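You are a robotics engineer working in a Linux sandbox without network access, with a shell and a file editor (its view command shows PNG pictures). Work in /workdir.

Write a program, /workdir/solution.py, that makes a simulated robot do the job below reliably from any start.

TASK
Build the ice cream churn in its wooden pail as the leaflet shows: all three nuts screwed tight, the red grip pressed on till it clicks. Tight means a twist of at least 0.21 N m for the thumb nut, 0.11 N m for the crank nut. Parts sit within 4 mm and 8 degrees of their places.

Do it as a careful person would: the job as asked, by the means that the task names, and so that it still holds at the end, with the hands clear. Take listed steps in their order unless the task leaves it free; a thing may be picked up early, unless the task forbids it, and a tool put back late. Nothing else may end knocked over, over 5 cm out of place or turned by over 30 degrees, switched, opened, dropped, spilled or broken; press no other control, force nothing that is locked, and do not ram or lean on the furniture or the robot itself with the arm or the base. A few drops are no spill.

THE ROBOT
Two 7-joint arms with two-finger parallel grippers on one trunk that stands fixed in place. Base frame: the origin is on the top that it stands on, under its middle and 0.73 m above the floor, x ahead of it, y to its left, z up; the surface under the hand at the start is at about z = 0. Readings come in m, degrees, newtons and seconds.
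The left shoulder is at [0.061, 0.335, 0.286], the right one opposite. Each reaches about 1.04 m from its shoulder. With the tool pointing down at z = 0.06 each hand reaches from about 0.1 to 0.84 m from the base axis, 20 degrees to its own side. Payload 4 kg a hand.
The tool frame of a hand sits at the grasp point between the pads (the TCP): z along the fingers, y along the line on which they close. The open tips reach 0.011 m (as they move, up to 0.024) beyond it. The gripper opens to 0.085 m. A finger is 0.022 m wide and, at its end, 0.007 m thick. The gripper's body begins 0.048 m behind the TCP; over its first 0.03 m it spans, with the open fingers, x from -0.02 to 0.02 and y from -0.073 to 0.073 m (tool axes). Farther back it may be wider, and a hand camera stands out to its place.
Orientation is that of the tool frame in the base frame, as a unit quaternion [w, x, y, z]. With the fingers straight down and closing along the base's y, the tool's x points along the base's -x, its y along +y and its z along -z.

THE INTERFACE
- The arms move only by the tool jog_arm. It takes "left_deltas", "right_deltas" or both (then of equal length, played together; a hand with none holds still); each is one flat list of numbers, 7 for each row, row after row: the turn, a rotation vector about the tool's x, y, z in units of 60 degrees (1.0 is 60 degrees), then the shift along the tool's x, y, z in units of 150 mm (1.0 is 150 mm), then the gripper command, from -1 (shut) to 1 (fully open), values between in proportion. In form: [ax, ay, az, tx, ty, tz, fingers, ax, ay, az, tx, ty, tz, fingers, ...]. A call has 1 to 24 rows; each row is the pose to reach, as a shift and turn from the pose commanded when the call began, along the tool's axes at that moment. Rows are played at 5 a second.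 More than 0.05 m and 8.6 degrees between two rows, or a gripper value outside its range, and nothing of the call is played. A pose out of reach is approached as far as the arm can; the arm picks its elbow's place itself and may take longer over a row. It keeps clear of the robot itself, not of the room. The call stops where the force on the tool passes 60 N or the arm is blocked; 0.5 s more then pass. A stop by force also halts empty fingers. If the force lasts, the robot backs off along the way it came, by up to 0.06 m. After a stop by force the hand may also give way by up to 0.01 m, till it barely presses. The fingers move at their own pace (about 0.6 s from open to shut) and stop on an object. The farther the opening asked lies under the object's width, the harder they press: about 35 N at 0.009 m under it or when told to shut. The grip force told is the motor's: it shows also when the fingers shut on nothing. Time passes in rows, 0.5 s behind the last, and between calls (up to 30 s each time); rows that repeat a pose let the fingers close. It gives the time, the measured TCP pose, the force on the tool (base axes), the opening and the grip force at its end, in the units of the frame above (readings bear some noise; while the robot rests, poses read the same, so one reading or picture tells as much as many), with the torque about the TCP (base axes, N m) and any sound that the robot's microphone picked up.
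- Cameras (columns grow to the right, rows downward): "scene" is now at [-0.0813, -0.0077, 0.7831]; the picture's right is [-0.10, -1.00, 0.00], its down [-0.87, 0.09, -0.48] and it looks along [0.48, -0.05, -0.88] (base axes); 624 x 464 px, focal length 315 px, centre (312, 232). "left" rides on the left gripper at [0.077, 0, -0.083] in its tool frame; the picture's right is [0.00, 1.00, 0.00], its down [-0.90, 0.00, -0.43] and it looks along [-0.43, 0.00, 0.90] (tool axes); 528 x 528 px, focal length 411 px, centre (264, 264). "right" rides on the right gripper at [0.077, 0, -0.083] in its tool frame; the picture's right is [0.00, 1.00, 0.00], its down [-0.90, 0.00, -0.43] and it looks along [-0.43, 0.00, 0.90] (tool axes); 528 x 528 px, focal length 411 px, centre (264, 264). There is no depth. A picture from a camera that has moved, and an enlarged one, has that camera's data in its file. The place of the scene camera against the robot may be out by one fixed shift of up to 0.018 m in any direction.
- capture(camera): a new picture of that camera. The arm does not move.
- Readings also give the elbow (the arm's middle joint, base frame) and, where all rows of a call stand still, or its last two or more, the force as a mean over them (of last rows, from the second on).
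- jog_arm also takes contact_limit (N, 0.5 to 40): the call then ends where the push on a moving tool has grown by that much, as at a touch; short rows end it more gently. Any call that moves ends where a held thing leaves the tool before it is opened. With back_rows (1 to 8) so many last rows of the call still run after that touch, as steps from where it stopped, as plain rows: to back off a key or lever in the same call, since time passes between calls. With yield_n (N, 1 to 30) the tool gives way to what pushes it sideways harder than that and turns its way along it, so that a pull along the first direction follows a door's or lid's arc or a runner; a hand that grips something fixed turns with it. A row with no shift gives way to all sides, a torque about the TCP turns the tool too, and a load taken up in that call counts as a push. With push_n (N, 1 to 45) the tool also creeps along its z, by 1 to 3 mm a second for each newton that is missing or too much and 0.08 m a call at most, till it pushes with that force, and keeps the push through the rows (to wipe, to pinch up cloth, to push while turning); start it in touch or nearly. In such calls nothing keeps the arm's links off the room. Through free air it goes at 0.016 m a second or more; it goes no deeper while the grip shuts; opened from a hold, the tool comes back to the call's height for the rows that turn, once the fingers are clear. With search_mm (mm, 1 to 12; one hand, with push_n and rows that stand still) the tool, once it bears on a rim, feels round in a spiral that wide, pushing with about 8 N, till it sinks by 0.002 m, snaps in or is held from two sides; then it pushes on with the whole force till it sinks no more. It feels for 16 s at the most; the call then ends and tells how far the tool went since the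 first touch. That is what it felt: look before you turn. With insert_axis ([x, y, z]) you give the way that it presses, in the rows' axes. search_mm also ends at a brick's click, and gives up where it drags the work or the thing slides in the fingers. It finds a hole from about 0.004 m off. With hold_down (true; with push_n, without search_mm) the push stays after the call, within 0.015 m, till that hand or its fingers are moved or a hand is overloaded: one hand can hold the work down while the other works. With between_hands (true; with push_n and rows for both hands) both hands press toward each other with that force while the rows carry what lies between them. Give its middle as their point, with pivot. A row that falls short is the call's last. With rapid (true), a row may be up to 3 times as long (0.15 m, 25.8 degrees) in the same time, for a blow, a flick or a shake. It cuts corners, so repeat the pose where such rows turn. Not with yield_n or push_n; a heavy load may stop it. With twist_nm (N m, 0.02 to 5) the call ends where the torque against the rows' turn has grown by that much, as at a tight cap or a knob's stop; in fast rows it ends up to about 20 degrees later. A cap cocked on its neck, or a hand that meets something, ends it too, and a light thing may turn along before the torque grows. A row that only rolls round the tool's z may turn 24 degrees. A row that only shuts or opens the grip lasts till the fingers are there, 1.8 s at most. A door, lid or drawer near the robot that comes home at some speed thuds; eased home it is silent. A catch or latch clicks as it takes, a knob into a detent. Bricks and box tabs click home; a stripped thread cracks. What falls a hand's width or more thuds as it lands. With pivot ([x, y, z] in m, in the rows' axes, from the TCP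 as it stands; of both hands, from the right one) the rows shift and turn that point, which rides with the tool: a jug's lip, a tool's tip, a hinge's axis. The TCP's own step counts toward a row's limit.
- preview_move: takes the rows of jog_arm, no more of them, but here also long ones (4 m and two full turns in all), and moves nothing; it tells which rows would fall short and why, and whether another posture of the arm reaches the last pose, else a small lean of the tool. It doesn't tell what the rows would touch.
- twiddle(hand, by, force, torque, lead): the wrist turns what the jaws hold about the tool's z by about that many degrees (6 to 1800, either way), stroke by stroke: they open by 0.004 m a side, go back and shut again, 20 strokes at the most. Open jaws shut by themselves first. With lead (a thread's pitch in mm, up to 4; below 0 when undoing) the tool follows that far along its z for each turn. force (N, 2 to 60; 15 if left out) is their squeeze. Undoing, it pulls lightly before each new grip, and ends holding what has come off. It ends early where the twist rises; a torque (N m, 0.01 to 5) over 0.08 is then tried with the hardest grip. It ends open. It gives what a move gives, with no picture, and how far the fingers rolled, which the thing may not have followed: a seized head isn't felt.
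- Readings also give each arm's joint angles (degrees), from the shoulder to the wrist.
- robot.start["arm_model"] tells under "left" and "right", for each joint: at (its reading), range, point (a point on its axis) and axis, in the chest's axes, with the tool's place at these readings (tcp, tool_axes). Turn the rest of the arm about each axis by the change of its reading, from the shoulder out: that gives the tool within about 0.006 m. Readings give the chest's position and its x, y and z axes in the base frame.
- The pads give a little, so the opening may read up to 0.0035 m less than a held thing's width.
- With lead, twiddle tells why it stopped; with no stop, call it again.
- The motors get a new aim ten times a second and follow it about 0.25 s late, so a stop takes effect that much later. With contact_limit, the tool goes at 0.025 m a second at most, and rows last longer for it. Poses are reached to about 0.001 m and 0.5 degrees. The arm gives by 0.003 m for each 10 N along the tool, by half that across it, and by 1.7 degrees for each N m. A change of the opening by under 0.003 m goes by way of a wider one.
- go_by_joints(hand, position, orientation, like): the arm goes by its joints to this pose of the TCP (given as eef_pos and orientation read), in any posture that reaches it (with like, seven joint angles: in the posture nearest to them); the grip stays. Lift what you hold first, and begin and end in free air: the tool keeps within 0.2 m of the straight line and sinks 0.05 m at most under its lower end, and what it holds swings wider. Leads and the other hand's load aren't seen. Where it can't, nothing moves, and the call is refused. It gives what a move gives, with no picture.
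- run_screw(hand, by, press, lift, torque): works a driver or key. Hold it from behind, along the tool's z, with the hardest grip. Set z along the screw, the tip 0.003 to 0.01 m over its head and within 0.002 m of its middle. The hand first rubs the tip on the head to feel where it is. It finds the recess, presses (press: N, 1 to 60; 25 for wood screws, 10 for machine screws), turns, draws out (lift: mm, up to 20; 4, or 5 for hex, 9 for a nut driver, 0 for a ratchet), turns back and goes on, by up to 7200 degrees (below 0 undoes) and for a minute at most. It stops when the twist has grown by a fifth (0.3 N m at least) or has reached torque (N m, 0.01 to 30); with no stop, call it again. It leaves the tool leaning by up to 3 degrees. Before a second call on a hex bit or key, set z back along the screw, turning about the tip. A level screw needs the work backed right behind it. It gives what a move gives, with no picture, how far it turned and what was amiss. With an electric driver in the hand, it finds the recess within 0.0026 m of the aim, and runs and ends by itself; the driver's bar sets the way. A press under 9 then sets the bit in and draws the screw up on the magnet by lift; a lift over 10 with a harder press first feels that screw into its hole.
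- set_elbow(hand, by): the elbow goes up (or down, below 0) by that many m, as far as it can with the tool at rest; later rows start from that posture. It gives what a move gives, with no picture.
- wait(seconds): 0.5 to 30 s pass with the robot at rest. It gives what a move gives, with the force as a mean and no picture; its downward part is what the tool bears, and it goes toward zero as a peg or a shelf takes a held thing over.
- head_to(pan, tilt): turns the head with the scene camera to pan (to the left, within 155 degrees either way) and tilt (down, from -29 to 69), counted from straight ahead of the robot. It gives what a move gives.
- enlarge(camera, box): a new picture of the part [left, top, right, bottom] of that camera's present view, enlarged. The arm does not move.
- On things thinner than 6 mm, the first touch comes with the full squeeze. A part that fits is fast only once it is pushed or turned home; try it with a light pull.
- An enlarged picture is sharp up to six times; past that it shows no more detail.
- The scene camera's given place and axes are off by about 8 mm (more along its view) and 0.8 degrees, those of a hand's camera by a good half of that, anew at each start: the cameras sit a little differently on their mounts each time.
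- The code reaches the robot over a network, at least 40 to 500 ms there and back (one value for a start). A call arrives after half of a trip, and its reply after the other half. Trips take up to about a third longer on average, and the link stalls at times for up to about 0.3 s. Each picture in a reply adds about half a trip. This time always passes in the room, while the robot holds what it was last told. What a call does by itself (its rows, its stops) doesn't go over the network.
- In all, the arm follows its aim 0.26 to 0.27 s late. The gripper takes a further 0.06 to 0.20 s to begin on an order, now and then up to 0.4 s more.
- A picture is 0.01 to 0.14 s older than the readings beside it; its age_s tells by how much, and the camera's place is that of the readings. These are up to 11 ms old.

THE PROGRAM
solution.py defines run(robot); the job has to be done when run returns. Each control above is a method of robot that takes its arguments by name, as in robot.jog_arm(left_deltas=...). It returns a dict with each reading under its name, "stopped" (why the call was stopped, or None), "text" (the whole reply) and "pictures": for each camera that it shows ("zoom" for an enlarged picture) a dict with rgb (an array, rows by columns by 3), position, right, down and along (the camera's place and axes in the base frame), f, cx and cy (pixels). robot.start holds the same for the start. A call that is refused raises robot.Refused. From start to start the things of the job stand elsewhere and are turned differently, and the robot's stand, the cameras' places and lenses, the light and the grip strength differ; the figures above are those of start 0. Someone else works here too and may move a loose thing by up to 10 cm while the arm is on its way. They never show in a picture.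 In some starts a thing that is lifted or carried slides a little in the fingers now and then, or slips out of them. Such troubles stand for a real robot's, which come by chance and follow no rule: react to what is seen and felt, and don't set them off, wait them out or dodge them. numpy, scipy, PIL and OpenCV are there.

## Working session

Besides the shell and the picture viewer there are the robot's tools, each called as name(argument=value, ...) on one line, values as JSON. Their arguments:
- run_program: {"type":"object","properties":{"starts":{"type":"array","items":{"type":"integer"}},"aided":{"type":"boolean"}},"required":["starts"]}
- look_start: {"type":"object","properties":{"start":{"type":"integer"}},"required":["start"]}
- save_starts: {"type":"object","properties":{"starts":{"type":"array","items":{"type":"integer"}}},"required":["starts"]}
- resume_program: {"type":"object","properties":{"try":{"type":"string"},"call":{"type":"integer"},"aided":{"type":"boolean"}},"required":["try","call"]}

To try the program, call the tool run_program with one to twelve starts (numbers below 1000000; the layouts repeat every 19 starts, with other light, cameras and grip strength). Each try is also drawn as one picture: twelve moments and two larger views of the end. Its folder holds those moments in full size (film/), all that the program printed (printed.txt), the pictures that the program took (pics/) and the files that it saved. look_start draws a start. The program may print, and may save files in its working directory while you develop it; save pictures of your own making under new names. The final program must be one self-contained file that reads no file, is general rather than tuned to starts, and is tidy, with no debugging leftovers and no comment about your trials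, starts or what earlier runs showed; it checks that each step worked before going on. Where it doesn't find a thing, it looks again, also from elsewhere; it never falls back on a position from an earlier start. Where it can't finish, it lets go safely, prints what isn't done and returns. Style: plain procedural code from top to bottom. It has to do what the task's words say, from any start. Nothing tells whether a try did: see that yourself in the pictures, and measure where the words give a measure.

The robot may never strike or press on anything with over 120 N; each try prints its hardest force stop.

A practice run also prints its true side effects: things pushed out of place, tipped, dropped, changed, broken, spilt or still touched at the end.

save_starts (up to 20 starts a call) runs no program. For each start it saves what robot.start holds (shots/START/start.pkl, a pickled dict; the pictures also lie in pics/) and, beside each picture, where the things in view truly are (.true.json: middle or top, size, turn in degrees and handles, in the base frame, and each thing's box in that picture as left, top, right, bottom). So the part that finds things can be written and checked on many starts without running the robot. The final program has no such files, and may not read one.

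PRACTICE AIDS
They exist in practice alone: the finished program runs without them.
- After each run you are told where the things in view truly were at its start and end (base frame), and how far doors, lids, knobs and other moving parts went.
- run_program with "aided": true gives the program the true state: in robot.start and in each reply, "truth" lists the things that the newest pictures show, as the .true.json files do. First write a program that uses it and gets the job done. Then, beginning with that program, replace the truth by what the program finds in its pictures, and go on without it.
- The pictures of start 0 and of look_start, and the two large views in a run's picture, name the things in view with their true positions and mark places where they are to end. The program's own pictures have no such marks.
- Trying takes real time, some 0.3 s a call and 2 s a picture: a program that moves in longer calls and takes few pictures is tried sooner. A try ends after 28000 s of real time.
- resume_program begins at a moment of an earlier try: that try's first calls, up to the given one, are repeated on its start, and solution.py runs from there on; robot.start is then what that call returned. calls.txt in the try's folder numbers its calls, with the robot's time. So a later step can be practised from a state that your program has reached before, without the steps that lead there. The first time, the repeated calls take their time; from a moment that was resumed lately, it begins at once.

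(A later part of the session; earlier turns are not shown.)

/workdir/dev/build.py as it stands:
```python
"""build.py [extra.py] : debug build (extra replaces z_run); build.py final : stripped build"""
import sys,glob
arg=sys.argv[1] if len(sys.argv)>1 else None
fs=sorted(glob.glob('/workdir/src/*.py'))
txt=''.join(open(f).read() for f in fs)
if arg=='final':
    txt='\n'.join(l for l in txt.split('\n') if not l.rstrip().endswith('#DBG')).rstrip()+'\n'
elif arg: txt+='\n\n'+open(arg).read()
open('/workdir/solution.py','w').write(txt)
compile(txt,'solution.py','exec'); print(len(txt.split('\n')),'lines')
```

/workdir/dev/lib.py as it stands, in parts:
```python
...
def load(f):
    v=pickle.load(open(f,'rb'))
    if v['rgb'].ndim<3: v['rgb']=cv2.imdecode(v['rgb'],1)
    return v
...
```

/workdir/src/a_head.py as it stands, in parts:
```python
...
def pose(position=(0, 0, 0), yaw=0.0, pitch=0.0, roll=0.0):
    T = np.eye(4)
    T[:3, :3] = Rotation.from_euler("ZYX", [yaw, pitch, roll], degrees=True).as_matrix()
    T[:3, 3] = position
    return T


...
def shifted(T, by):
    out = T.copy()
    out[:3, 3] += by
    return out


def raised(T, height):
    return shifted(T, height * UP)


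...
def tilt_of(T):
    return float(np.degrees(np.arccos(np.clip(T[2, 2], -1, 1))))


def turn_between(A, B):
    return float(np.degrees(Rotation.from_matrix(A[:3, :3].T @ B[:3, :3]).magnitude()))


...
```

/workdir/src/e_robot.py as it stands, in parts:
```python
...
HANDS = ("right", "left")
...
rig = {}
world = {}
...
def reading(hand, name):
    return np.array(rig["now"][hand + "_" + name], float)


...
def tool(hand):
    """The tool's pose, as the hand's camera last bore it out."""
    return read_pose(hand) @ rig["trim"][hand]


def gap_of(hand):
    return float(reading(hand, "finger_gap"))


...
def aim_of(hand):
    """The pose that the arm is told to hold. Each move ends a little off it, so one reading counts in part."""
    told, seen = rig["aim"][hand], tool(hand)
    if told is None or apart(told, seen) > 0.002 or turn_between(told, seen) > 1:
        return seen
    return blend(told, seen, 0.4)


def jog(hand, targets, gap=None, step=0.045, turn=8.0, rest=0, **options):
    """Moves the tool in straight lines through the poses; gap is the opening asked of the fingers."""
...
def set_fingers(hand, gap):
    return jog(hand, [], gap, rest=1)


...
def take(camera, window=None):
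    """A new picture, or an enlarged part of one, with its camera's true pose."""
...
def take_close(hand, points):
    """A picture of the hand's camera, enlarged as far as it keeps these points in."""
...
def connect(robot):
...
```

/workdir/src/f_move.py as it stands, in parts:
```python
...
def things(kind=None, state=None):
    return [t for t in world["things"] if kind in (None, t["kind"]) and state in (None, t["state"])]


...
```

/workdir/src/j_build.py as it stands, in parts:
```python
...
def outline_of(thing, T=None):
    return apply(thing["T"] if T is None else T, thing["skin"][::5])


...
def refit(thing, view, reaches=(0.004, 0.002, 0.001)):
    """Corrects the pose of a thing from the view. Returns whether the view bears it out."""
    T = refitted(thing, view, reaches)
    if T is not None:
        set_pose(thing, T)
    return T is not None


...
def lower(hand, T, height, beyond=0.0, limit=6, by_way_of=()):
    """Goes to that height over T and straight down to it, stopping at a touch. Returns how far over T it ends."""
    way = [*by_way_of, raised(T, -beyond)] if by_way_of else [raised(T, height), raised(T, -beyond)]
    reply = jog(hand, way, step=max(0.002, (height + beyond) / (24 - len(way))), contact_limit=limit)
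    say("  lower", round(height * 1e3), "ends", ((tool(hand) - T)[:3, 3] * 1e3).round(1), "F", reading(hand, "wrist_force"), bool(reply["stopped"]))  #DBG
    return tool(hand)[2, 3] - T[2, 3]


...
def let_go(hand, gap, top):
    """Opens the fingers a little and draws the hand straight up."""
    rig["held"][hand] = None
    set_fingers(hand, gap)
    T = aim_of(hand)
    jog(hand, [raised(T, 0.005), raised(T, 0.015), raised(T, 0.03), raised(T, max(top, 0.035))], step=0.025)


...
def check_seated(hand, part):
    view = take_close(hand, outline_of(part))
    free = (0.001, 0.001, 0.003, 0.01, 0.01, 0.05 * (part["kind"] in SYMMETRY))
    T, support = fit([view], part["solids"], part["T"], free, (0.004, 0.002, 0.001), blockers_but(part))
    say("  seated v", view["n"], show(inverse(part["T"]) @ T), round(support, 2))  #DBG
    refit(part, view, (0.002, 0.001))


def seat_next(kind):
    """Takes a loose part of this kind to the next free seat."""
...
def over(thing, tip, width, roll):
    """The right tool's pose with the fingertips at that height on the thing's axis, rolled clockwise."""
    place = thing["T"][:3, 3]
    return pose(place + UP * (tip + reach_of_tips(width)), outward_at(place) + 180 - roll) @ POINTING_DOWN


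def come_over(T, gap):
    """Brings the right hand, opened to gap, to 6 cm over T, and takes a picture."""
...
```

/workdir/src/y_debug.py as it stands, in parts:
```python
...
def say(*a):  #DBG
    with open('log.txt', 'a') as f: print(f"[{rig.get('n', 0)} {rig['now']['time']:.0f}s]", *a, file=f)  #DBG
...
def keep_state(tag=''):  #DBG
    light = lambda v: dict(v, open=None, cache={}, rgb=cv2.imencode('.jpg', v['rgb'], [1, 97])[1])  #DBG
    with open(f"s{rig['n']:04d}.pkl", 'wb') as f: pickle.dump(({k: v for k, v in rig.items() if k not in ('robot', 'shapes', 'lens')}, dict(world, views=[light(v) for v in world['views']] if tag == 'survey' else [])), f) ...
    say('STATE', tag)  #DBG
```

run_program(starts=[20,22,31,35], aided=true)

```text
start 20: the program ran to its end; ended at 352 s after 143 calls; force stops 0; side effects: none; picture: runs/030_start20/film.png
truly, at the start (base frame, m): churn pail middle [0.336, -0.101, 0.089], turned -90.0 degrees; freezer pack middle [0.483, -0.026, 0.048], turned -94.0 degrees; freezer pack middle [0.475, -0.079, 0.048], turned -173.0 degrees; freezer pack middle [0.479, 0.043, 0.048], turned 42.0 degrees; freezer pack middle [0.494, -0.155, 0.048], turned -140.0 degrees; freezer pack middle [0.502, -0.43, 0.048], turned 136.0 degrees; freezer pack middle [0.49, -0.228, 0.048], turned -69.0 degrees; scraper slat middle [0.37, 0.283, 0.054], turned -22.0 degrees; scraper slat middle [0.355, 0.246, 0.054], turned -22.0 degrees; churn can middle [0.28, 0.133, 0.054], turned -160.0 degrees; churn dasher middle [0.515, 0.198, 0.093], turned -44.0 degrees; can lid middle [0.309, -0.384, 0.014], turned -96.0 degrees; churn bridge middle [0.335, -0.259, 0.008], turned 3.0 degrees; bearing bush middle [0.412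, 0.091, 0.01], turned 124.0 degrees; churn crank middle [0.187, -0.354, 0.023], turned -47.0 degrees; thumb nut middle [0.165, 0.016, 0.009], turned -171.0 degrees
truly, at the end (base frame, m): churn pail middle [0.336, -0.101, 0.089], turned -90.0 degrees; freezer pack middle [0.303, -0.044, 0.06], turned -149.0 degrees; freezer pack middle [0.401, -0.1, 0.06], turned -89.0 degrees; freezer pack middle [0.368, -0.157, 0.06], turned 30.0 degrees; freezer pack middle [0.302, -0.156, 0.06], turned 148.0 degrees; freezer pack middle [0.27, -0.1, 0.06], turned -92.0 degrees; freezer pack middle [0.369, -0.044, 0.06], turned -32.0 degrees; scraper slat middle [0.37, 0.283, 0.054], turned -22.0 degrees; scraper slat middle [0.355, 0.246, 0.054], turned -22.0 degrees; churn can middle [0.168, 0.259, 0.049], turned -134.0 degrees; churn dasher middle [0.515, 0.198, 0.093], turned -44.0 degrees; can lid middle [0.309, -0.384, 0.014], turned -96.0 degrees; churn bridge middle [0.335, -0.259, 0.008], turned 3.0 degrees; bearing bush middle [0.412, 0.091, 0.01], turned 124.0 degrees; churn crank middle [0.187, -0.354, 0.023], turned -47.0 degrees; thumb nut middle [0.165, 0.016, 0.009], turned -171.0 degrees
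gave up held

start 22: the program ran to its end; ended at 444 s after 191 calls; force stops 0; side effects: none; picture: runs/030_start22/film.png
truly, at the start (base frame, m): churn pail middle [0.346, -0.109, 0.089], turned -88.0 degrees; freezer pack middle [0.378, 0.111, 0.048], turned -152.0 degrees; freezer pack middle [0.465, -0.37, 0.048], turned 9.0 degrees; freezer pack middle [0.152, -0.024, 0.048], turned -102.0 degrees; freezer pack middle [0.511, -0.017, 0.048], turned -80.0 degrees; freezer pack middle [0.496, -0.132, 0.048], turned -70.0 degrees; freezer pack middle [0.543, -0.366, 0.048], turned 0.0 degrees; scraper slat middle [0.397, 0.211, 0.054], turned 0.0 degrees; scraper slat middle [0.397, 0.171, 0.054], turned 0.0 degrees; churn can middle [0.239, 0.115, 0.054], turned -128.0 degrees; churn dasher middle [0.476, 0.079, 0.093], turned -78.0 degrees; can lid middle [0.247, -0.424, 0.014], turned 91.0 degrees; churn bridge middle [0.399, -0.28, 0.008], turned -3.0 degrees; bearing bush middle [0.52, 0.223, 0.01], turned -64.0 degrees; thumb nut middle [0.44, 0.276, 0.009], turned 98.0 degrees; thumb nut middle [0.108, 0.141, 0.009], turned 98.0 degrees
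truly, at the end (base frame, m): churn pail middle [0.346, -0.109, 0.089], turned -88.0 degrees; freezer pack middle [0.381, -0.163, 0.06], turned -148.0 degrees; freezer pack middle [0.281, -0.111, 0.06], turned 92.0 degrees; freezer pack middle [0.376, -0.052, 0.06], turned 153.0 degrees; freezer pack middle [0.411, -0.107, 0.06], turned 92.0 degrees; freezer pack middle [0.312, -0.055, 0.06], turned -149.0 degrees; freezer pack middle [0.316, -0.166, 0.06], turned -28.0 degrees; scraper slat middle [0.397, 0.21, 0.054], turned 0.0 degrees; scraper slat middle [0.323, -0.127, 0.066], turned -142.0 degrees; churn can middle [0.346, -0.109, 0.066], turned -140.0 degrees; churn dasher middle [0.348, -0.109, 0.109], turned 38.0 degrees; can lid middle [0.247, -0.424, 0.014], turned 91.0 degrees; churn bridge middle [0.399, -0.28, 0.008], turned -3.0 degrees; bearing bush middle [0.52, 0.223, 0.01], turned -64.0 degrees; thumb nut middle [0.44, 0.276, 0.009], turned 98.0 degrees; thumb nut middle [0.108, 0.141, 0.009], turned 98.0 degrees
Not finished: the slat cannot be reached

start 31: the program ran to its end; ended at 1412 s after 541 calls; force stops 0; side effects: none; picture: runs/030_start31/film.png
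truly, at the start (base frame, m): churn pail middle [0.33, -0.2, 0.089], turned -90.0 degrees; freezer pack middle [0.362, 0.1, 0.048], turned 156.0 degrees; freezer pack middle [0.451, -0.139, 0.048], turned -91.0 degrees; freezer pack middle [0.198, -0.22, 0.048], turned -143.0 degrees; freezer pack middle [0.515, -0.188, 0.048], turned -83.0 degrees; freezer pack middle [0.457, -0.263, 0.048], turned 99.0 degrees; freezer pack middle [0.52, -0.276, 0.048], turned -90.0 degrees; scraper slat middle [0.483, 0.118, 0.054], turned -15.0 degrees; scraper slat middle [0.473, 0.08, 0.054], turned -15.0 degrees; churn can middle [0.33, 0.006, 0.054], turned 94.0 degrees; churn dasher middle [0.458, -0.011, 0.093], turned -92.0 degrees; can lid middle [0.246, -0.514, 0.014], turned -95.0 degrees; churn bridge middle [0.339, -0.35, 0.008], turned 0.0 degrees; bearing bush middle [0.564, 0.08, 0.01], turned 38.0 degrees; churn crank middle [0.368, -0.43, 0.023], turned 95.0 degrees; thumb nut middle [0.245, 0.032, 0.009], turned 97.0 degrees
truly, at the end (base frame, m): churn pail middle [0.328, -0.203, 0.089], turned -90.0 degrees; freezer pack middle [0.362, -0.259, 0.06], turned -152.0 degrees; freezer pack middle [0.361, -0.147, 0.06], turned 151.0 degrees; freezer pack middle [0.395, -0.202, 0.06], turned -89.0 degrees; freezer pack middle [0.264, -0.203, 0.06], turned -89.0 degrees; freezer pack middle [0.298, -0.259, 0.06], turned -30.0 degrees; freezer pack middle [0.297, -0.147, 0.06], turned -150.0 degrees; scraper slat middle [0.33, -0.235, 0.066], turned -88.0 degrees; scraper slat middle [0.328, -0.173, 0.066], turned 92.0 degrees; churn can middle [0.329, -0.202, 0.066], turned 110.0 degrees; churn dasher middle [0.329, -0.203, 0.109], turned -88.0 degrees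; can lid middle [0.33, -0.203, 0.126], turned -25.0 degrees; churn bridge middle [0.329, -0.203, 0.158], turned 90.0 degrees; bearing bush middle [0.33, -0.204, 0.163], turned -15.0 degrees; churn crank middle [0.329, -0.173, 0.194], turned 92.0 degrees; thumb nut middle [0.329, -0.304, 0.174], turned 16.0 degrees

start 35: the program ran to its end; ended at 1150 s after 433 calls; force stops 0; side effects: none; picture: runs/030_start35/film.png
truly, at the start (base frame, m): churn pail middle [0.336, -0.105, 0.089], turned -91.0 degrees; freezer pack middle [0.462, -0.143, 0.048], turned -106.0 degrees; freezer pack middle [0.185, -0.03, 0.048], turned 24.0 degrees; freezer pack middle [0.325, 0.146, 0.048], turned -6.0 degrees; freezer pack middle [0.485, -0.032, 0.048], turned 44.0 degrees; freezer pack middle [0.508, -0.104, 0.048], turned -93.0 degrees; freezer pack middle [0.529, -0.366, 0.048], turned 176.0 degrees; scraper slat middle [0.402, 0.203, 0.054], turned 27.0 degrees; scraper slat middle [0.42, 0.167, 0.054], turned 27.0 degrees; churn can middle [0.21, 0.103, 0.054], turned -73.0 degrees; churn dasher middle [0.465, 0.075, 0.093], turned -90.0 degrees; can lid middle [0.38, -0.384, 0.014], turned -59.0 degrees; churn bridge middle [0.35, -0.26, 0.008], turned 0.0 degrees; bearing bush middle [0.255, 0.212, 0.01], turned 64.0 degrees; churn crank middle [0.187, -0.42, 0.023], turned -113.0 degrees; thumb nut middle [0.174, 0.219, 0.009], turned 142.0 degrees
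truly, at the end (base frame, m): churn pail middle [0.353, -0.099, 0.089], turned -101.0 degrees; freezer pack middle [0.397, -0.05, 0.06], turned 139.0 degrees; freezer pack middle [0.374, -0.161, 0.06], turned 18.0 degrees; freezer pack middle [0.332, -0.037, 0.06], turned 20.0 degrees; freezer pack middle [0.289, -0.087, 0.06], turned 78.0 degrees; freezer pack middle [0.417, -0.111, 0.06], turned -102.0 degrees; scraper slat middle [0.381, -0.082, 0.066], turned 30.0 degrees; scraper slat middle [0.327, -0.113, 0.066], turned -150.0 degrees; churn can middle [0.353, -0.099, 0.066], turned -98.0 degrees; churn dasher middle [0.353, -0.098, 0.109], turned 30.0 degrees; can lid middle [0.353, -0.098, 0.126], turned -14.0 degrees; churn bridge middle [0.354, -0.098, 0.158], turned 79.0 degrees; bearing bush middle [0.255, 0.212, 0.01], turned 64.0 degrees; thumb nut middle [0.373, 0.0, 0.178], turned -118.0 degrees; thumb nut middle [0.334, -0.198, 0.174], turned -48.0 degrees; crank grip middle [0.163, -0.167, 0.023], turned 132.0 degrees
Not finished: the thumb nut does not tighten
```

```bash
cd /workdir; cat > dev/lg <<'EOF'
#!/bin/sh
# lg run [from-pattern] : compact log
sed 's/ypr//; s/np.float64//g; s/; the commanded pose now lies.*//; s/the force on the tool changed by as much as was asked/TOUCH/; s/ (right hand)//; s/{.gap.*//' /workdir/runs/$1/log.txt | tr -s ' ' | awk -v p="${2:-.}" '$0~p{f=1} f' | cut -c1-${3:-170}
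EOF
chmod +x dev/lg; dev/lg 030_start31 "STATE lid" | grep -v "in hand\|refit\|STATE\|closed"
```

```text
[202 434s] PLAN lid right 2.3 at [ 245.5 -514.9 0. ] [0. 0. 0.] grasp [ 4.3 -4.3 42.3] ypr [135. -15. 0.] 
[206 446s] lower 80 ends [-1.1 0.4 -0.1] F [ 0.4 -0.3 0.3] False
[217 462s] < jog_arm {'contact_limit': 6} stopped in row 23: TOUCH
[217 462s] lower 100 ends [-0.4 -0.3 0.5] F [0.3 0.2 0. ] True
[220 465s] seated v 220 [-0.5 0.5 -0.3] [-0. -0.1 0.1] 0.99
[220 465s] PLAN bridge right 3.5 at [ 338.4 -350. 0. ] [0. 0. 0.] grasp [70. -0. 25.3] ypr [180. -0. 0.] 
[224 477s] lower 198 ends [-0.6 -0.4 1.3] F [-0.9 0.2 -0.8] False
[234 492s] lower 62 ends [0.2 0.4 0.4] F [ 0.5 -0.3 -0.5] False
[237 495s] seated v 237 [ 0.3 -0.2 0.5] [-0.1 -0.3 0.1] 1.0
[237 495s] PLAN thumb nut right 0.1 at [244.8 31.9 0. ] [0. 0. 0.] grasp [ 0. 0. 28.6] ypr [-120. 0. 0.] 
[242 507s] lower 80 ends [-0.5 -1.2 0.3] F [ 0.6 -0.1 -0.8] False
[253 520s] < jog_arm {'contact_limit': 6} stopped in row 11: TOUCH
[253 520s] lower 17 ends [-0.2 0. 0.1] F [-0.5 -0.1 0.4] True
[256 523s] seated v 256 [ 0.2 -0.1 0.6] [-0. -0.1 0. ] 1.0
[256 523s] PLAN thumb nut right 0.1 at [326.3 187.1 0. ] [0. 0. 0.] grasp [ 0. 0. 28.6] ypr [-105. -0. 0.] 
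[261 535s] lower 96 ends [ 0. -0.7 0.6] F [ 0.3 -0.8 -0.6] False
[270 545s] < jog_arm {'contact_limit': 6} stopped in row 11: TOUCH
[270 545s] lower 17 ends [-0.1 0. 0.3] F [0. 0.6 1.3] True
[273 547s] seated v 273 [0.2 0.1 0.5] [-0. -0. 0.1] 1.0
[278 555s] lower 60 ends [-1. 0.3 -0.1] F [ 0.4 -0.2 0.7] False
[279 580s] < twiddle {'hand': 'right', 'by': 360, 'lead': 1.25, 'torque': 0.3} fingers rolled: 360.0 | strokes: 3
[279 580s] after twiddle [ 0.9 -0.9 1.2] [179.9 -0.1 -0.2]
[281 610s] < twiddle {'hand': 'right', 'by': 360, 'lead': 1.25, 'torque': 0.3} fingers rolled: 360.0 | strokes: 3
[281 610s] after twiddle [ 0.1 -0.9 1.6] [179.9 0.2 -0.1]
[283 640s] < twiddle {'hand': 'right', 'by': 360, 'lead': 1.25, 'torque': 0.3} fingers rolled: 360.0 | strokes: 3
[283 640s] after twiddle [ 0.8 -0.7 0.4] [-179.7 0. -0. ]
[284 643s] < jog_arm {} right hand out of reach, approached as far as the arm can: row 11 (row 11: joint 6, 7 at its end (1 is at the shoulder); short by 0.002 m and 9.0 
[285 685s] < twiddle {'hand': 'right', 'by': 360, 'lead': 1.25, 'torque': 0.3} fingers rolled: 360.0 | strokes: 4
[285 685s] after twiddle [-2.2 -1.9 0.8] [76.2 -0.5 0. ]
[287 711s] < twiddle {'hand': 'right', 'by': 360, 'lead': 1.25, 'torque': 0.3} fingers rolled: 360.0 | strokes: 3
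[287 711s] after twiddle [-1. -0.8 0.8] [179.9 0.1 0.2]
[289 740s] < twiddle {'hand': 'right', 'by': 360, 'lead': 1.25, 'torque': 0.3} fingers rolled: 360.0 | strokes: 3
[289 740s] after twiddle [-1.2 -0.9 0.8] [179.8 -0.1 -0.1]
[291 757s] < twiddle {'hand': 'right', 'by': 360, 'lead': 1.25, 'torque': 0.3} fingers rolled: 10.0 | strokes: 2 | stopped: the twist at the wrist rose to the torque aske
[291 757s] after twiddle [-1.6 0.2 0.3] [15.7 -0.4 0.1]
[294 760s] seated v 294 [ 0.1 -1.1 1.4] [-0. -0.1 0.2] 1.0
[296 764s] leg right [ 6. -2. -0. 117. 0. 64. -0.] [ 17. -2. 11. 118. 0. 64. -0.]
[299 770s] lower 60 ends [-0.1 0.3 -0.4] F [ 0.6 0.1 -0.6] False
[300 802s] < twiddle {'hand': 'right', 'by': 360, 'lead': 1.25, 'torque': 0.3} fingers rolled: 360.0 | strokes: 4
[300 802s] after twiddle [-0.1 0.6 1.7] [ 0. 0.4 -0.2]
[302 837s] < twiddle {'hand': 'right', 'by': 360, 'lead': 1.25, 'torque': 0.3} fingers rolled: 360.0 | strokes: 4
[302 837s] after twiddle [-1.1 -0.1 0.9] [ 0.1 -0.2 0.3]
[304 871s] < twiddle {'hand': 'right', 'by': 360, 'lead': 1.25, 'torque': 0.3} fingers rolled: 360.0 | strokes: 4
[304 871s] after twiddle [-0.6 -0.5 1.1] [ 0.1 -0.3 -0. ]
[306 906s] < twiddle {'hand': 'right', 'by': 360, 'lead': 1.25, 'torque': 0.3} fingers rolled: 360.0 | strokes: 4
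[306 906s] after twiddle [-0.9 -0.2 1. ] [0.2 0.3 0.1]
[308 940s] < twiddle {'hand': 'right', 'by': 360, 'lead': 1.25, 'torque': 0.3} fingers rolled: 360.0 | strokes: 4
[308 940s] after twiddle [-0.2 0.1 0.6] [-0.1 -0.2 0.2]
[310 975s] < twiddle {'hand': 'right', 'by': 360, 'lead': 1.25, 'torque': 0.3} fingers rolled: 360.0 | strokes: 4
[310 975s] after twiddle [-0.6 -0. 1.7] [ 0.1 -0.4 0.1]
[312 990s] < twiddle {'hand': 'right', 'by': 360, 'lead': 1.25, 'torque': 0.3} fingers rolled: 31.0 | strokes: 2 | stopped: the twist at the wrist rose to the torque aske
[312 990s] after twiddle [-0.8 0.2 -0.5] [-24.4 -0.1 -0.1]
[315 993s] seated v 315 [0.2 0.2 0.4] [0. 0. 0.1] 1.0
[315 993s] PLAN bush right 1.4 at [563.4 80. 0. ] [-0. 0. 0.] grasp [ 0. 0. 37.3] ypr [-105. -0. 0.] 
[320 1005s] lower 80 ends [-0.5 -1.1 -0.7] F [ 0.1 0.9 -0.5] False
[329 1019s] < jog_arm {'contact_limit': 6} stopped in row 23: TOUCH
[329 1019s] lower 60 ends [ 0. -0.1 0.3] F [0.2 0.5 0.7] True
[332 1021s] seated v 332 [-0. -0.4 -0.9] [0. 0. 0.1] 1.0
[333 1021s] turn dasher v 333 0
[333 1021s] PLAN crank right 1.3 at [ 369.9 -460.3 0. ] [94.9 0. 0. ] grasp [-0. 0. 26.9] ypr [ 0. -0. 0.] 
[338 1034s] lower 80 ends [ 0.3 0.4 -0.5] F [-0.1 0.5 -0.9] False
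[344 1044s] leg right [ 25. 3. -0. 115. 0. 62. 2.] [ 17. 3. -9. 115. 1. 62. 1.]
[348 1050s] < jog_arm {'contact_limit': 6} stopped in row 23: TOUCH
[348 1050s] lower 40 ends [-1. -0.1 0.4] F [-1.3 -0.4 0.2] True
[351 1053s] seated v 351 [-0.4 -0.2 -0.2] [ 0.2 -0.1 -0.2] 0.86
[351 1053s] PLAN crank nut right 0.0 at [ 417.1 -511.2 0. ] [-0. 0. 0.] grasp [ 0. -0. 28.7] ypr [150. -0. -0.] 
[353 1056s] leg right [ 25. 0. -0. 106. 0. 74. 2.] [ 16. 0. -9. 106. 0. 74. 2.]
[356 1064s] lower 80 ends [-1.1 0.1 -0.3] F [0.3 0.6 0. ] False
[365 1074s] < jog_arm {'contact_limit': 6} stopped in row 11: TOUCH
[365 1074s] lower 19 ends [-0.1 0.3 6.1] F [ 0.3 -1. 0.2] True
[367 1075s] SLID
[368 1077s] < jog_arm {'contact_limit': 6} stopped in row 10: TOUCH
[368 1077s] lower 19 ends [ 0.4 -0.1 6.1] F [-1.3 1. 0.2] True
[370 1078s] SLID
[371 1082s] < jog_arm {'contact_limit': 6} stopped in row 12: TOUCH
[371 1082s] lower 19 ends [-0.7 0. 0.9] F [-1. -1. -0.4] True
[374 1084s] seated v 374 [-1.2 -0.4 2. ] [-0. -0.1 0. ] 0.98
[379 1095s] lower 60 ends [-0.6 -1.2 -0.3] F [ 0.7 0.6 -0.5] False
[382 1101s] stroke 12 z 221.8 221.1 turned 120 F [-3.2 0.3 11.3] M [-0.02 0.06 0.02]
[388 1115s] stroke 12 z 217.7 216.7 turned 119 F [-6.6 6.4 10.2] M [0.13 0. 0.05]
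[394 1130s] stroke 12 z 217.2 216.4 turned 120 F [-5.3 7.5 10.3] M [ 0.05 -0.03 0.02]
[400 1143s] stroke 12 z 216.2 215.8 turned 120 F [-3.1 8.6 11.4] M [0.07 0.03 0.07]
[406 1159s] stroke 12 z 214.6 214.1 turned 120 F [-2. 9.9 10.4] M [0.05 0.02 0.09]
[412 1173s] stroke 12 z 214.2 213.2 turned 120 F [-0.1 10.7 12.1] M [ 0.09 -0.02 0.03]
[418 1185s] stroke 12 z 214.8 214.5 turned 120 F [-3.1 7.2 12. ] M [0.18 0.14 0.01]
[424 1197s] stroke 12 z 215.6 214.7 turned 120 F [-1.2 2.7 11.1] M [ 0.11 -0.04 0.03]
[430 1209s] stroke 12 z 215.1 214.7 turned 120 F [ 2.5 -1.2 10.3] M [-0.03 0.08 0.01]
[436 1221s] stroke 12 z 214.4 214.1 turned 120 F [ 3.5 -3.8 12.4] M [ 0.03 -0.08 0.01]
[442 1233s] stroke 12 z 213.2 212.8 turned 120 F [ 3.8 -4.2 12. ] M [-0.1 -0.1 0. ]
[448 1247s] stroke 12 z 213.8 213.0 turned 120 F [ 4.3 -8.9 10.2] M [-0.12 -0.03 0.04]
[454 1260s] stroke 12 z 213.9 213.3 turned 120 F [ 4.6 -7. 10.5] M [-0.13 -0.05 0.01]
[460 1275s] stroke 12 z 212.7 212.2 turned 120 F [ 1.6 -9. 11.7] M [-0.12 -0.04 0.07]
[466 1287s] stroke 12 z 212.8 212.6 turned 120 F [ 2.7 -8.9 10.3] M [-0.1 -0.04 0.02]
[472 1301s] stroke 12 z 211.2 210.7 turned 120 F [ 2.7 -10.9 12.3] M [-0.2 -0.04 0.07]
[478 1313s] stroke 12 z 211.3 210.8 turned 120 F [ 2.3 -8.5 12.9] M [-0.15 0.01 -0.02]
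[484 1324s] < jog_arm {'push_n': 12, 'twist_nm': 0.09} stopped in row 5: the torque grew by the amount asked; the commanded pose is now the measured one
[484 1324s] stroke 12 z 210.9 210.8 turned 69 F [ 0.4 0.2 -0.1] M [-0.02 0.01 0.02]
[490 1334s] < jog_arm {'push_n': 15, 'twist_nm': 0.13} stopped in row 11: the torque grew by the amount asked; the commanded pose is now the measured one
[490 1334s] stroke 15 z 215.7 215.3 turned 59 F [-1.3 -0.4 1.4] M [ 0. 0.02 -0.01]
[495 1338s] seated v 495 [ 0.7 0.7 -0.6] [-0. 0.1 -0.1] 0.98
[497 1341s] leg right [ 25. 0. -0. 109. 0. 70. -0.] [ 16. 0. -10. 109. 0. 70. 0.]
[498 1341s] turn crank v 498 6
[500 1347s] leg right [ 25. 1. -0. 111. 0. 68. 62.] [ 15. 1. -11. 111. 0. 68. 61.]
[502 1352s] lower 60 ends [0.4 0.2 0.4] F [-0.9 0.2 0.7] False
[509 1364s] turn crank v 509 9
[513 1373s] lower 60 ends [ 0. -0.9 0.5] F [0.8 0.1 0.3] False
[520 1379s] turn crank v 520 0
[520 1379s] PLAN grip right 0.2 at [ 507.6 -364.9 0. ] [0. 0. 0.] grasp [ 0. -0. 45.] ypr [180. -0. 0.] 
[524 1389s] lower 80 ends [-0.7 -0.3 -0.1] F [0.7 0.5 0.1] False
[534 1402s] < jog_arm {'contact_limit': 6} stopped in row 19: TOUCH
[534 1402s] lower 48 ends [ 0.9 0.8 16.4] F [-0.3 0.1 1.2] True
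[536 1403s] SLID
[537 1408s] lower 48 ends [-0.4 2.2 -1.3] F [-0.3 0.9 1.7] False
[540 1411s] seated v 540 [-0.4 0.7 1.4] [-0. 0.1 -0.8] 0.94
[541 1412s] END
```

View /workdir/runs/030_start31/film.png

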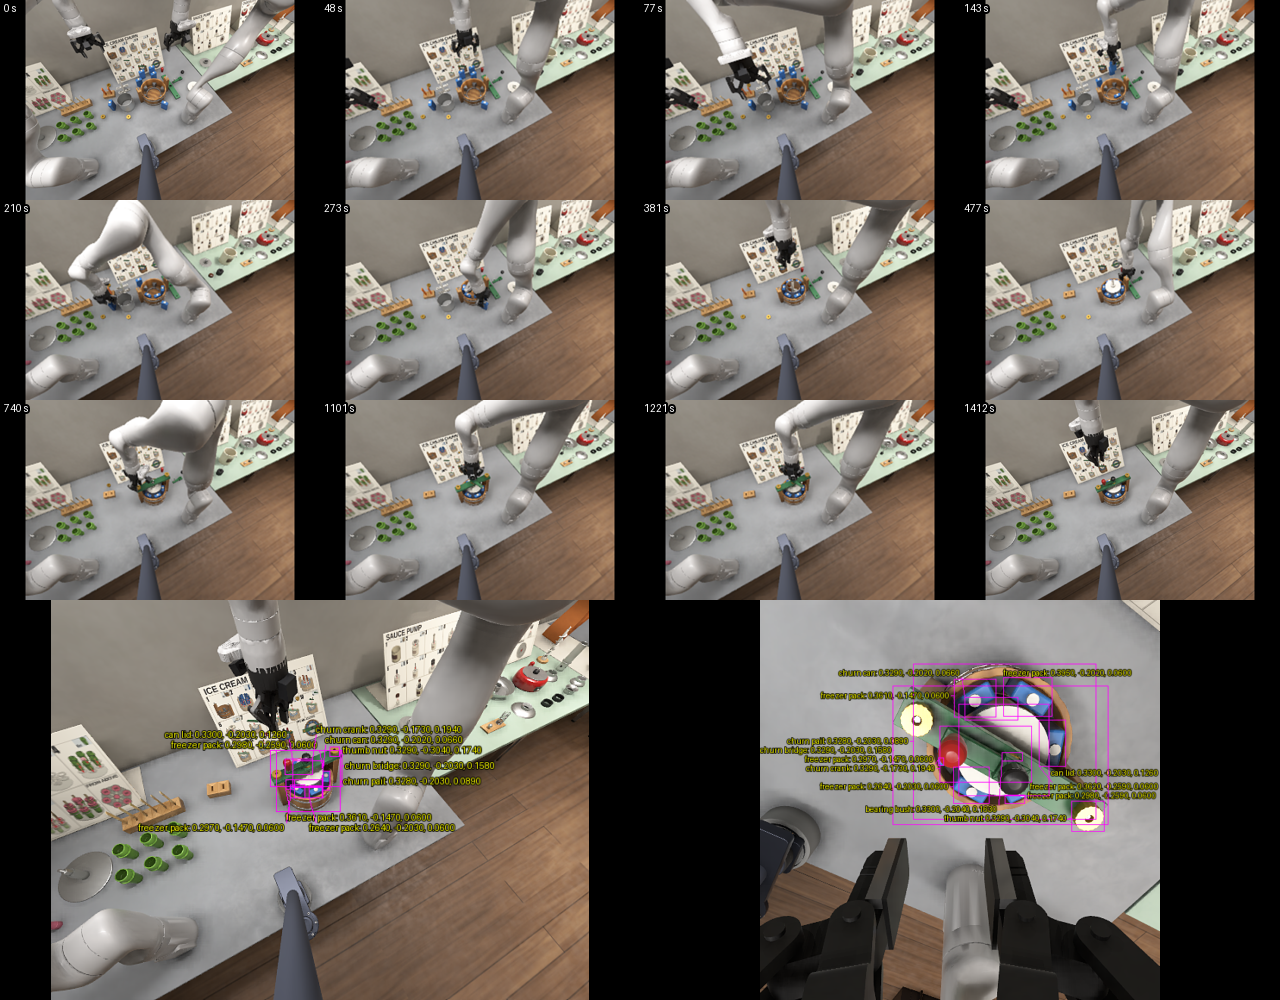

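```bash
cd /workdir && dev/lg 030_start20 "PLAN can"; dev/lg 030_start22 "PLAN dasher" | grep -v "refit \(pail\|holder\|thumb\|bush\)" | tail -28; for s in 20 22 31 35; do grep -h "closed gap" runs/030_start$s/log.txt | awk '{printf "%s/%s ", $5,$7}'; echo; done; grep -h "TROUBLE\|heard" runs/030_*/log.txt | cut -c1-150
```

```text
[128 326s] PLAN can right 0.9 at [279.6 133.1 0. ] [-0. 0. 0.] grasp [-45.8 12.3 118.2] ypr [-105. -0. 0.] 
[132 336s] refit can v 132 [ 0.09 -0.19] 0.0 sup 0.89 seen 1.0
[132 336s] refit thumb nut v 132 [0.33 0.22] 0.0 sup 1.0 seen 0.78
[132 336s] refit bush v 132 [ 0.06 -0.19] 0.0 sup 0.98 seen 0.91
[133 342s] lower 111 ends [ 0.1 -0.5 -0.9] F [0. 0.2 0.1] False
[134 342s] refit can v 134 [ 0.05 -0.18] 0.0 sup 0.99 seen 0.69
[135 344s] closed gap 2.8 force 21.0 [0.5 0.2 0.1] [0.2 0. 0.1]
[136 344s] in hand v 136 [-0.1 -0. 1.4] [0.9 0.1 0. ] shift 2.2 0.83 0.92
[136 344s] SLID
[138 348s] < go_by_joints {'hand': 'right'} heard: thud
[139 349s] < go_by_joints {'hand': 'right'} stopped: the held thing left the tool; the commanded pose is now the measured one
[139 349s] leg right [47. 4. -0. 90. 0. 86. 12.] [68. 28. -2. 73. 1. 79. 5.]
[139 349s] TROUBLE the right arm was stopped on its way: stopped: the held thing left the tool; the commanded pose is now the measured one
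[139 349s] STATE trouble
[143 351s] END
[166 389s] STATE slat
[166 389s] PLAN slat right 3.5 at [396.9 170.8 8. ] [0.1 0. 0. ] grasp [ -2.5 0. 104.2] ypr [180. -0. 0.] 
[169 395s] refit slat v 169 [0.02 0.04] 0.4 sup 0.96 seen 0.79
[169 395s] refit slat v 169 [-0.47 0.81] -0.3 sup 0.92 seen 0.8
[170 400s] lower 112 ends [ 0.5 -0. 0.8] F [-1.7 0.4 -0.2] False
[171 400s] refit slat v 171 [-0.06 -0.03] -0.5 sup 0.99 seen 0.8
[172 402s] closed gap 5.1 force 23.5 [-0.4 -0. 0.4] [ 0.3 0.1 -0. ]
[173 402s] in hand v 173 [-0. 0. 0.2] [0.2 3.1 0. ] shift 4.9 0.91 0.87
[176 409s] in hand v 176 [-0. 0. -0.3] [-0.1 -0.2 0. ] shift 0.5 1.0 1.0
[178 412s] in hand v 178 [-0. 0. 0.2] [0.1 1.2 0. ] shift 1.9 1.0 1.0
[178 412s] refit dasher v 178 [0.59 1.01] -0.1 sup 0.98 seen 0.46
[179 418s] < jog_arm {'contact_limit': 6} stopped in row 23: TOUCH
[179 418s] lower 110 ends [0.3 0.2 0.3] F [-0.2 0.1 0.1] True
[182 422s] seated v 182 [ 0.1 -0.2 -0.4] [-0.4 0.1 0.1] 1.0
[182 422s] refit slat v 182 [ 0.67 -0.13] 0.0 sup 1.0 seen 0.2
[182 422s] STATE slat
[185 430s] refit dasher v 185 [1.38 0.67] -0.4 sup 0.88 seen 0.87
[186 435s] lower 60 ends [ 0.6 -0.1 1. ] F [-0.1 -0.3 -0.6] False
[191 444s] refit dasher v 191 [ 0.76 -0.86] 0.4 sup 0.93 seen 0.81
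[191 444s] TROUBLE the slat cannot be reached
[191 444s] STATE trouble
[191 444s] TROUBLE the slat cannot be reached
[191 444s] STATE trouble
[191 444s] TROUBLE the slat cannot be reached
[191 444s] STATE trouble
[191 444s] TROUBLE the slat cannot be reached
[191 444s] STATE trouble
[191 444s] END
22.3/26.6 22.5/25.2 22.1/25.3 22.3/25.8 22.2/25.7 22.4/26.1 2.8/21.0 
22.1/26.4 21.7/25.6 22.2/25.9 21.7/25.8 22.3/25.7 22.0/25.9 3.7/23.0 13.9/25.7 5.1/23.5 
21.9/23.6 22.3/24.2 22.0/24.0 22.3/24.1 21.8/23.9 21.8/24.0 3.5/20.6 14.0/24.5 5.1/21.4 5.3/21.6 29.5/23.9 38.2/23.5 29.8/23.8 29.1/23.9 29.6/23.4 25.9/23.8 28.2/23.5 24.9/24.1 
21.8/41.0 21.8/40.6 21.8/40.9 22.1/41.1 22.0/40.0 22.0/41.2 2.4/36.1 14.0/41.1 4.8/38.1 4.7/38.4 28.6/41.0 38.0/41.0 29.3/41.3 30.0/40.8 
[138 348s]    < go_by_joints {'hand': 'right'} heard: thud
[139 349s] TROUBLE the right arm was stopped on its way: stopped (right hand): the held thing left the tool; the commanded pose is now the measured on
[191 444s] TROUBLE the slat cannot be reached
[191 444s] TROUBLE the slat cannot be reached
[191 444s] TROUBLE the slat cannot be reached
[191 444s] TROUBLE the slat cannot be reached
[247 514s] TROUBLE the thumb nut is not where it was
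[349 991s] TROUBLE the thumb nut does not tighten
[377 1044s] TROUBLE the thumb nut does not tighten
[405 1098s] TROUBLE the thumb nut does not tighten
[433 1150s] TROUBLE the thumb nut does not tighten
```

```bash
cd /workdir && for k in pack can dasher slat lid bridge "thumb nut" bush "crank right" "crank nut" grip; do echo "== $k"; for s in 22 31 35; do dev/lg 030_start$s | awk -v k="PLAN $k" '/PLAN/{f=index($0,k)} f&&/in hand/' | sed 's/.*in hand v [0-9]* //; s/shift//' | awk '{print}' | tr -d '[]' | awk '{printf "(z%s r%s %s>%s) ", $3,$5,$8,$9}' | cut -c1-330; echo; done; done
```

```text
== pack
(z0.2 r-0.3 0.95>0.94) (z3.1 r0.6 0.99>0.92) (z0.4 r-0.3 0.96>0.96) (z0.1 r1.4 0.93>0.95) (z-0. r0.8 0.97>0.95) (z0.3 r0.5 0.97>0.97) (z-0.5 r1.3 0.96>0.95) (z-0.6 r1.9 0.96>0.99) (z-0.2 r0.4 0.95>0.95) (z0.5 r-0.1 0.96>0.97) (z0.4 r0.5 0.95>0.95) (z0.8 r-0. 0.95>0.95) (z0.5 r-0.4 0.95>0.95) (z0. r1. 0.95>0.98) (z0.7 r-0.3 0.95>

(z0.6 r-0.8 0.96>0.96) (z1. r-0.3 0.9>0.94) (z0.8 r-0.6 0.97>0.98) (z0.4 r-0.1 0.97>0.97) (z0.1 r0.1 0.97>0.97) (z0.5 r-0.2 0.95>0.94) (z-0.6 r0.1 0.97>0.97) (z-0.6 r0.2 0.95>0.94) (z-0.3 r0.2 0.95>0.95) (z0.1 r0.8 0.95>0.95) (z0.2 r0.3 0.96>0.96) (z0.6 r0.1 1.0>1.0) (z0.9 r0.3 0.95>0.96) (z0.6 r1.2 0.94>0.95) (z1. r0.3 0.94>0.9

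(z0.2 r0.3 0.95>0.96) (z-0.1 r0.2 0.95>0.95) (z0.1 r0.1 0.95>0.95) (z-0.2 r0.6 0.96>0.95) (z-0.3 r0.1 0.95>0.95) (z0.1 r-0.1 0.96>0.96) (z-0.2 r0.6 0.95>0.95) (z-0.2 r0. 0.96>0.96) (z0.2 r-0.1 1.0>1.0) (z-0. r0.1 0.95>0.95) (z-0.3 r0.3 0.96>0.96) (z0.1 r0.2 0.95>0.96) (z0. r-0.1 0.95>0.95) (z-0.3 r0.1 0.95>0.96) (z-0.1 r0.1 0.99

== can
(z2.2 r-0. 0.85>0.94) (z-2.8 r0.2 0.68>0.78) (z-0. r-0. 0.83>0.82) 

(z1.2 r-0. 0.84>0.93) (z-1.3 r-0.1 0.78>0.75) (z-1.5 r0. 0.88>0.89) 

(z0. r-0.2 0.91>0.94) (z-2. r0.1 0.7>0.76) (z0.2 r-0.1 0.84>0.85) 

== dasher
(z0.1 r-0.1 0.9>0.92) (z0.4 r-0.1 0.86>0.89) (z0.2 r-0.1 0.91>0.91) 

(z0.2 r-0.1 0.94>0.94) (z0.2 r-0.1 0.92>0.94) (z0.2 r-0.1 0.93>0.93) 

(z0.8 r-0.7 0.87>0.85) (z0.4 r0.2 0.82>0.81) (z2.9 r0.4 0.91>0.92) 

== slat
(z0.2 r3.1 0.91>0.87) (z-0.3 r-0.2 1.0>1.0) (z0.2 r1.2 1.0>1.0) 

(z0.2 r2.5 0.95>0.94) (z2.4 r0.4 1.0>0.98) (z2.3 r1.1 1.0>0.97) (z1.5 r1.8 0.95>0.94) (z0.1 r-0.2 1.0>1.0) (z2.8 r0.5 0.99>0.98) 

(z0.3 r3.4 0.89>0.89) (z-0.2 r-0.7 0.96>1.0) (z0. r-0.6 1.0>1.0) (z0.9 r3.6 0.9>0.81) (z-0.2 r-0.5 0.99>0.98) (z0.1 r-0.4 0.99>0.99) (z0.1 r-0.4 0.99>1.0) 

== lid

(z0.1 r-0.2 0.99>0.99) (z0.1 r-0.3 0.99>0.99) (z0.1 r-0.2 0.98>0.98) 

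(z0.2 r-0.2 0.99>0.98) (z0.3 r-0.2 0.99>0.98) (z0.2 r-0.2 0.99>0.99) 

== bridge

(z0.3 r0. 1.0>1.0) (z0.3 r0.6 1.0>1.0) (z0.3 r0.6 1.0>1.0) 

(z0.2 r-0. 1.0>1.0) (z0. r-0.3 0.99>1.0) (z0.1 r-0.2 1.0>1.0) 

== thumb nut

(z0.2 r0.8 1.0>1.0) (z0.2 r0.4 1.0>1.0) (z0.2 r0.4 1.0>1.0) (z0.6 r0.7 1.0>1.0) (z0.6 r0.9 1.0>1.0) (z0.6 r0.7 1.0>0.98) 

(z0. r0.5 1.0>1.0) (z-0. r0.8 1.0>1.0) (z0. r0.4 1.0>1.0) (z0.9 r-0.4 0.93>1.0) (z1.1 r0.2 0.87>1.0) (z1. r0.3 0.94>1.0) (z1. r0.5 0.94>0.99) 

== bush

(z0.4 r1.6 1.0>1.0) (z0.2 r0.7 0.97>0.97) (z0.3 r0.9 1.0>1.0) 


== crank right

(z-0. r-0.8 0.98>1.0) (z-0.1 r-1.3 0.98>1.0) (z-0.1 r-1. 0.97>1.0) 


== crank nut

(z0.1 r0.9 0.97>0.96) (z0.1 r0.4 0.95>0.94) (z0.2 r0.9 0.98>0.96) (z0.2 r0.9 0.97>0.97) (z-0. r-0. 0.96>0.97) 


== grip

(z-0.1 r0.1 0.96>0.97) (z-0.3 r-0. 0.96>0.96) (z-0.1 r0.1 0.96>0.97) (z0.1 r0.8 0.95>0.97) 
```

```bash
cd /workdir && cat > dev/xr.py <<'EOF'
def resume(robot,run,n):
    now=robot.start
    class R: start=pickle.load(open(f"/workdir/shots/{int(run.split('start')[1])%19}/start.pkl",'rb'))
    connect(R); r,w=pickle.load(open(f'/workdir/runs/{run}/s{n:04d}.pkl','rb')); rig.update(r); world.update(w); rig['robot']=robot
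    if 'lens' not in r:
        v=pickle.load(open(sorted(__import__('glob').glob(f'/workdir/runs/{run}/v*.pkl'))[0],'rb')) if 0 else None
    for h in HANDS:
        import glob,json
        for f in sorted(glob.glob(f'/workdir/runs/{run}/v*.pkl')):
            v=pickle.load(open(f,'rb'))
            if v['camera']==h: rig['lens'][h]['f']=v['f']/v['zoom']; break
    if 'left_eef_pos' in now: rig['now']=now
    if not world['views']:
        import glob
        for f in sorted(glob.glob(f"/workdir/runs/*_start{run.split('start')[1]}/s0*.pkl")):
            w=pickle.load(open(f,'rb'))[1]
            if w['views']: world['views']=w['views']; break
    for v in world['views']:
        if v['rgb'].ndim<3: v['rgb']=cv2.imdecode(v['rgb'],1)
def st(msg,h='right'):
    T=tool(h); say(msg,'p',(T[:3,3]*1e3).round(1),'tilt',round(180-tilt_of(T),1),'gap',round(gap_of(h)*1e3,1),'F',rig['now'].get(h+'_mean force',reading(h,'wrist_force')),'M',reading(h,'moment'),'q',reading(h,'joint angles').round())
EOF
cat > dev/x5.py <<'EOF'
exec(open('/workdir/dev/xr.py').read())
def run(robot):
    resume(robot,'030_start31',256)
    seat_next('thumb nut'); keep_state('nuts on')
    H='right'
    for nut,opts in zip(things('thumb nut'),({},dict(yield_n=2))):
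        tip=0.174-nut['T'][2,3]; A=200
        come_over(over(nut,tip,0.0296,-A/2),0.042); refit(nut,take_close(H,outline_of(nut)),(0.002,0.001,0.0005))
        T=over(nut,tip,0.0296,-A/2); lower(H,T,0.06); say('target',T[:3,3]*1e3)
        for k in range(14):
            jog(H,[raised(T,0)],0,rest=3); st('closed')
            P=aim_of(H); r=jog(H,[raised(P,-0.001)]+[raised(P,-0.001)@pose(yaw=A*j/9) for j in range(1,10)] if not opts else [P@pose(yaw=A*j/9) for j in range(1,10)],turn=24,twist_nm=0.1,**opts); st('rolled')
            if opts: rig['aim'][H]=None; T=shifted(T,(tool(H)-T)[:3,3]*(1,1,0))
            if r['stopped']: break
            P=aim_of(H); jog(H,[P,P,P]+[P@pose(yaw=-A*j/9) for j in range(1,10)],0.042,turn=24)
        for push in (8,8):
            set_fingers(H,0.042); rig['aim'][H]=None; P=tool(H); jog(H,[shifted(P,(T-P)[:3,3]*(0,0,1))]); set_fingers(H,0); P=raised(aim_of(H),-push*0.0003)
            r=jog(H,[P,P]+[P@pose(yaw=5*j) for j in range(1,13)],turn=24,twist_nm=0.3); st(f'final {turn_between(P,tool(H)):.0f}')
        let_go(H,0.042,0.06); nut['T']=raised(nut['T'],0.165-nut['T'][2,3]); check_seated(H,nut); refit(things('pail')[0],take(H)); nut['tight']=True
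    keep_state('tight')
EOF
python3 dev/build.py dev/x5.py; ls runs/030_start31/s0*
```

```text
1872 lines
runs/030_start31/s0032.pkl
runs/030_start31/s0048.pkl
runs/030_start31/s0064.pkl
runs/030_start31/s0080.pkl
runs/030_start31/s0097.pkl
runs/030_start31/s0113.pkl
runs/030_start31/s0129.pkl
runs/030_start31/s0145.pkl
runs/030_start31/s0161.pkl
runs/030_start31/s0177.pkl
runs/030_start31/s0202.pkl
runs/030_start31/s0220.pkl
runs/030_start31/s0237.pkl
runs/030_start31/s0256.pkl
runs/030_start31/s0315.pkl
runs/030_start31/s0333.pkl
runs/030_start31/s0351.pkl
runs/030_start31/s0520.pkl
```

resume_program(try="030_start31", call=256, aided=true)

```text
start 31: the program ran to its end; ended at 820 s after 117 calls; force stops 0; side effects: none; picture: runs/031_start31/film.png
truly, at the start (base frame, m): churn pail middle [0.33, -0.2, 0.089], turned -90.0 degrees; freezer pack middle [0.362, 0.1, 0.048], turned 156.0 degrees; freezer pack middle [0.451, -0.139, 0.048], turned -91.0 degrees; freezer pack middle [0.198, -0.22, 0.048], turned -143.0 degrees; freezer pack middle [0.515, -0.188, 0.048], turned -83.0 degrees; freezer pack middle [0.457, -0.263, 0.048], turned 99.0 degrees; freezer pack middle [0.52, -0.276, 0.048], turned -90.0 degrees; scraper slat middle [0.483, 0.118, 0.054], turned -15.0 degrees; scraper slat middle [0.473, 0.08, 0.054], turned -15.0 degrees; churn can middle [0.33, 0.006, 0.054], turned 94.0 degrees; churn dasher middle [0.458, -0.011, 0.093], turned -92.0 degrees; can lid middle [0.246, -0.514, 0.014], turned -95.0 degrees; churn bridge middle [0.339, -0.35, 0.008], turned 0.0 degrees; bearing bush middle [0.564, 0.08, 0.01], turned 38.0 degrees; churn crank middle [0.368, -0.43, 0.023], turned 95.0 degrees; thumb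 nut middle [0.245, 0.032, 0.009], turned 97.0 degrees
truly, at the end (base frame, m): churn pail middle [0.33, -0.202, 0.089], turned -91.0 degrees; freezer pack middle [0.362, -0.26, 0.06], turned -151.0 degrees; freezer pack middle [0.364, -0.147, 0.06], turned 147.0 degrees; freezer pack middle [0.395, -0.204, 0.06], turned -91.0 degrees; freezer pack middle [0.266, -0.2, 0.06], turned -92.0 degrees; freezer pack middle [0.297, -0.258, 0.06], turned -31.0 degrees; freezer pack middle [0.299, -0.145, 0.06], turned -153.0 degrees; scraper slat middle [0.359, -0.19, 0.066], turned 26.0 degrees; scraper slat middle [0.302, -0.216, 0.066], turned -155.0 degrees; churn can middle [0.331, -0.203, 0.066], turned 108.0 degrees; churn dasher middle [0.33, -0.203, 0.109], turned 25.0 degrees; can lid middle [0.33, -0.203, 0.126], turned -26.0 degrees; churn bridge middle [0.33, -0.202, 0.158], turned 88.0 degrees; bearing bush middle [0.564, 0.08, 0.01], turned 38.0 degrees; churn crank middle [0.368, -0.43, 0.023], turned 95.0 degrees; thumb nut middle [0.328, -0.303, 0.174], turned 15.0 degrees
```

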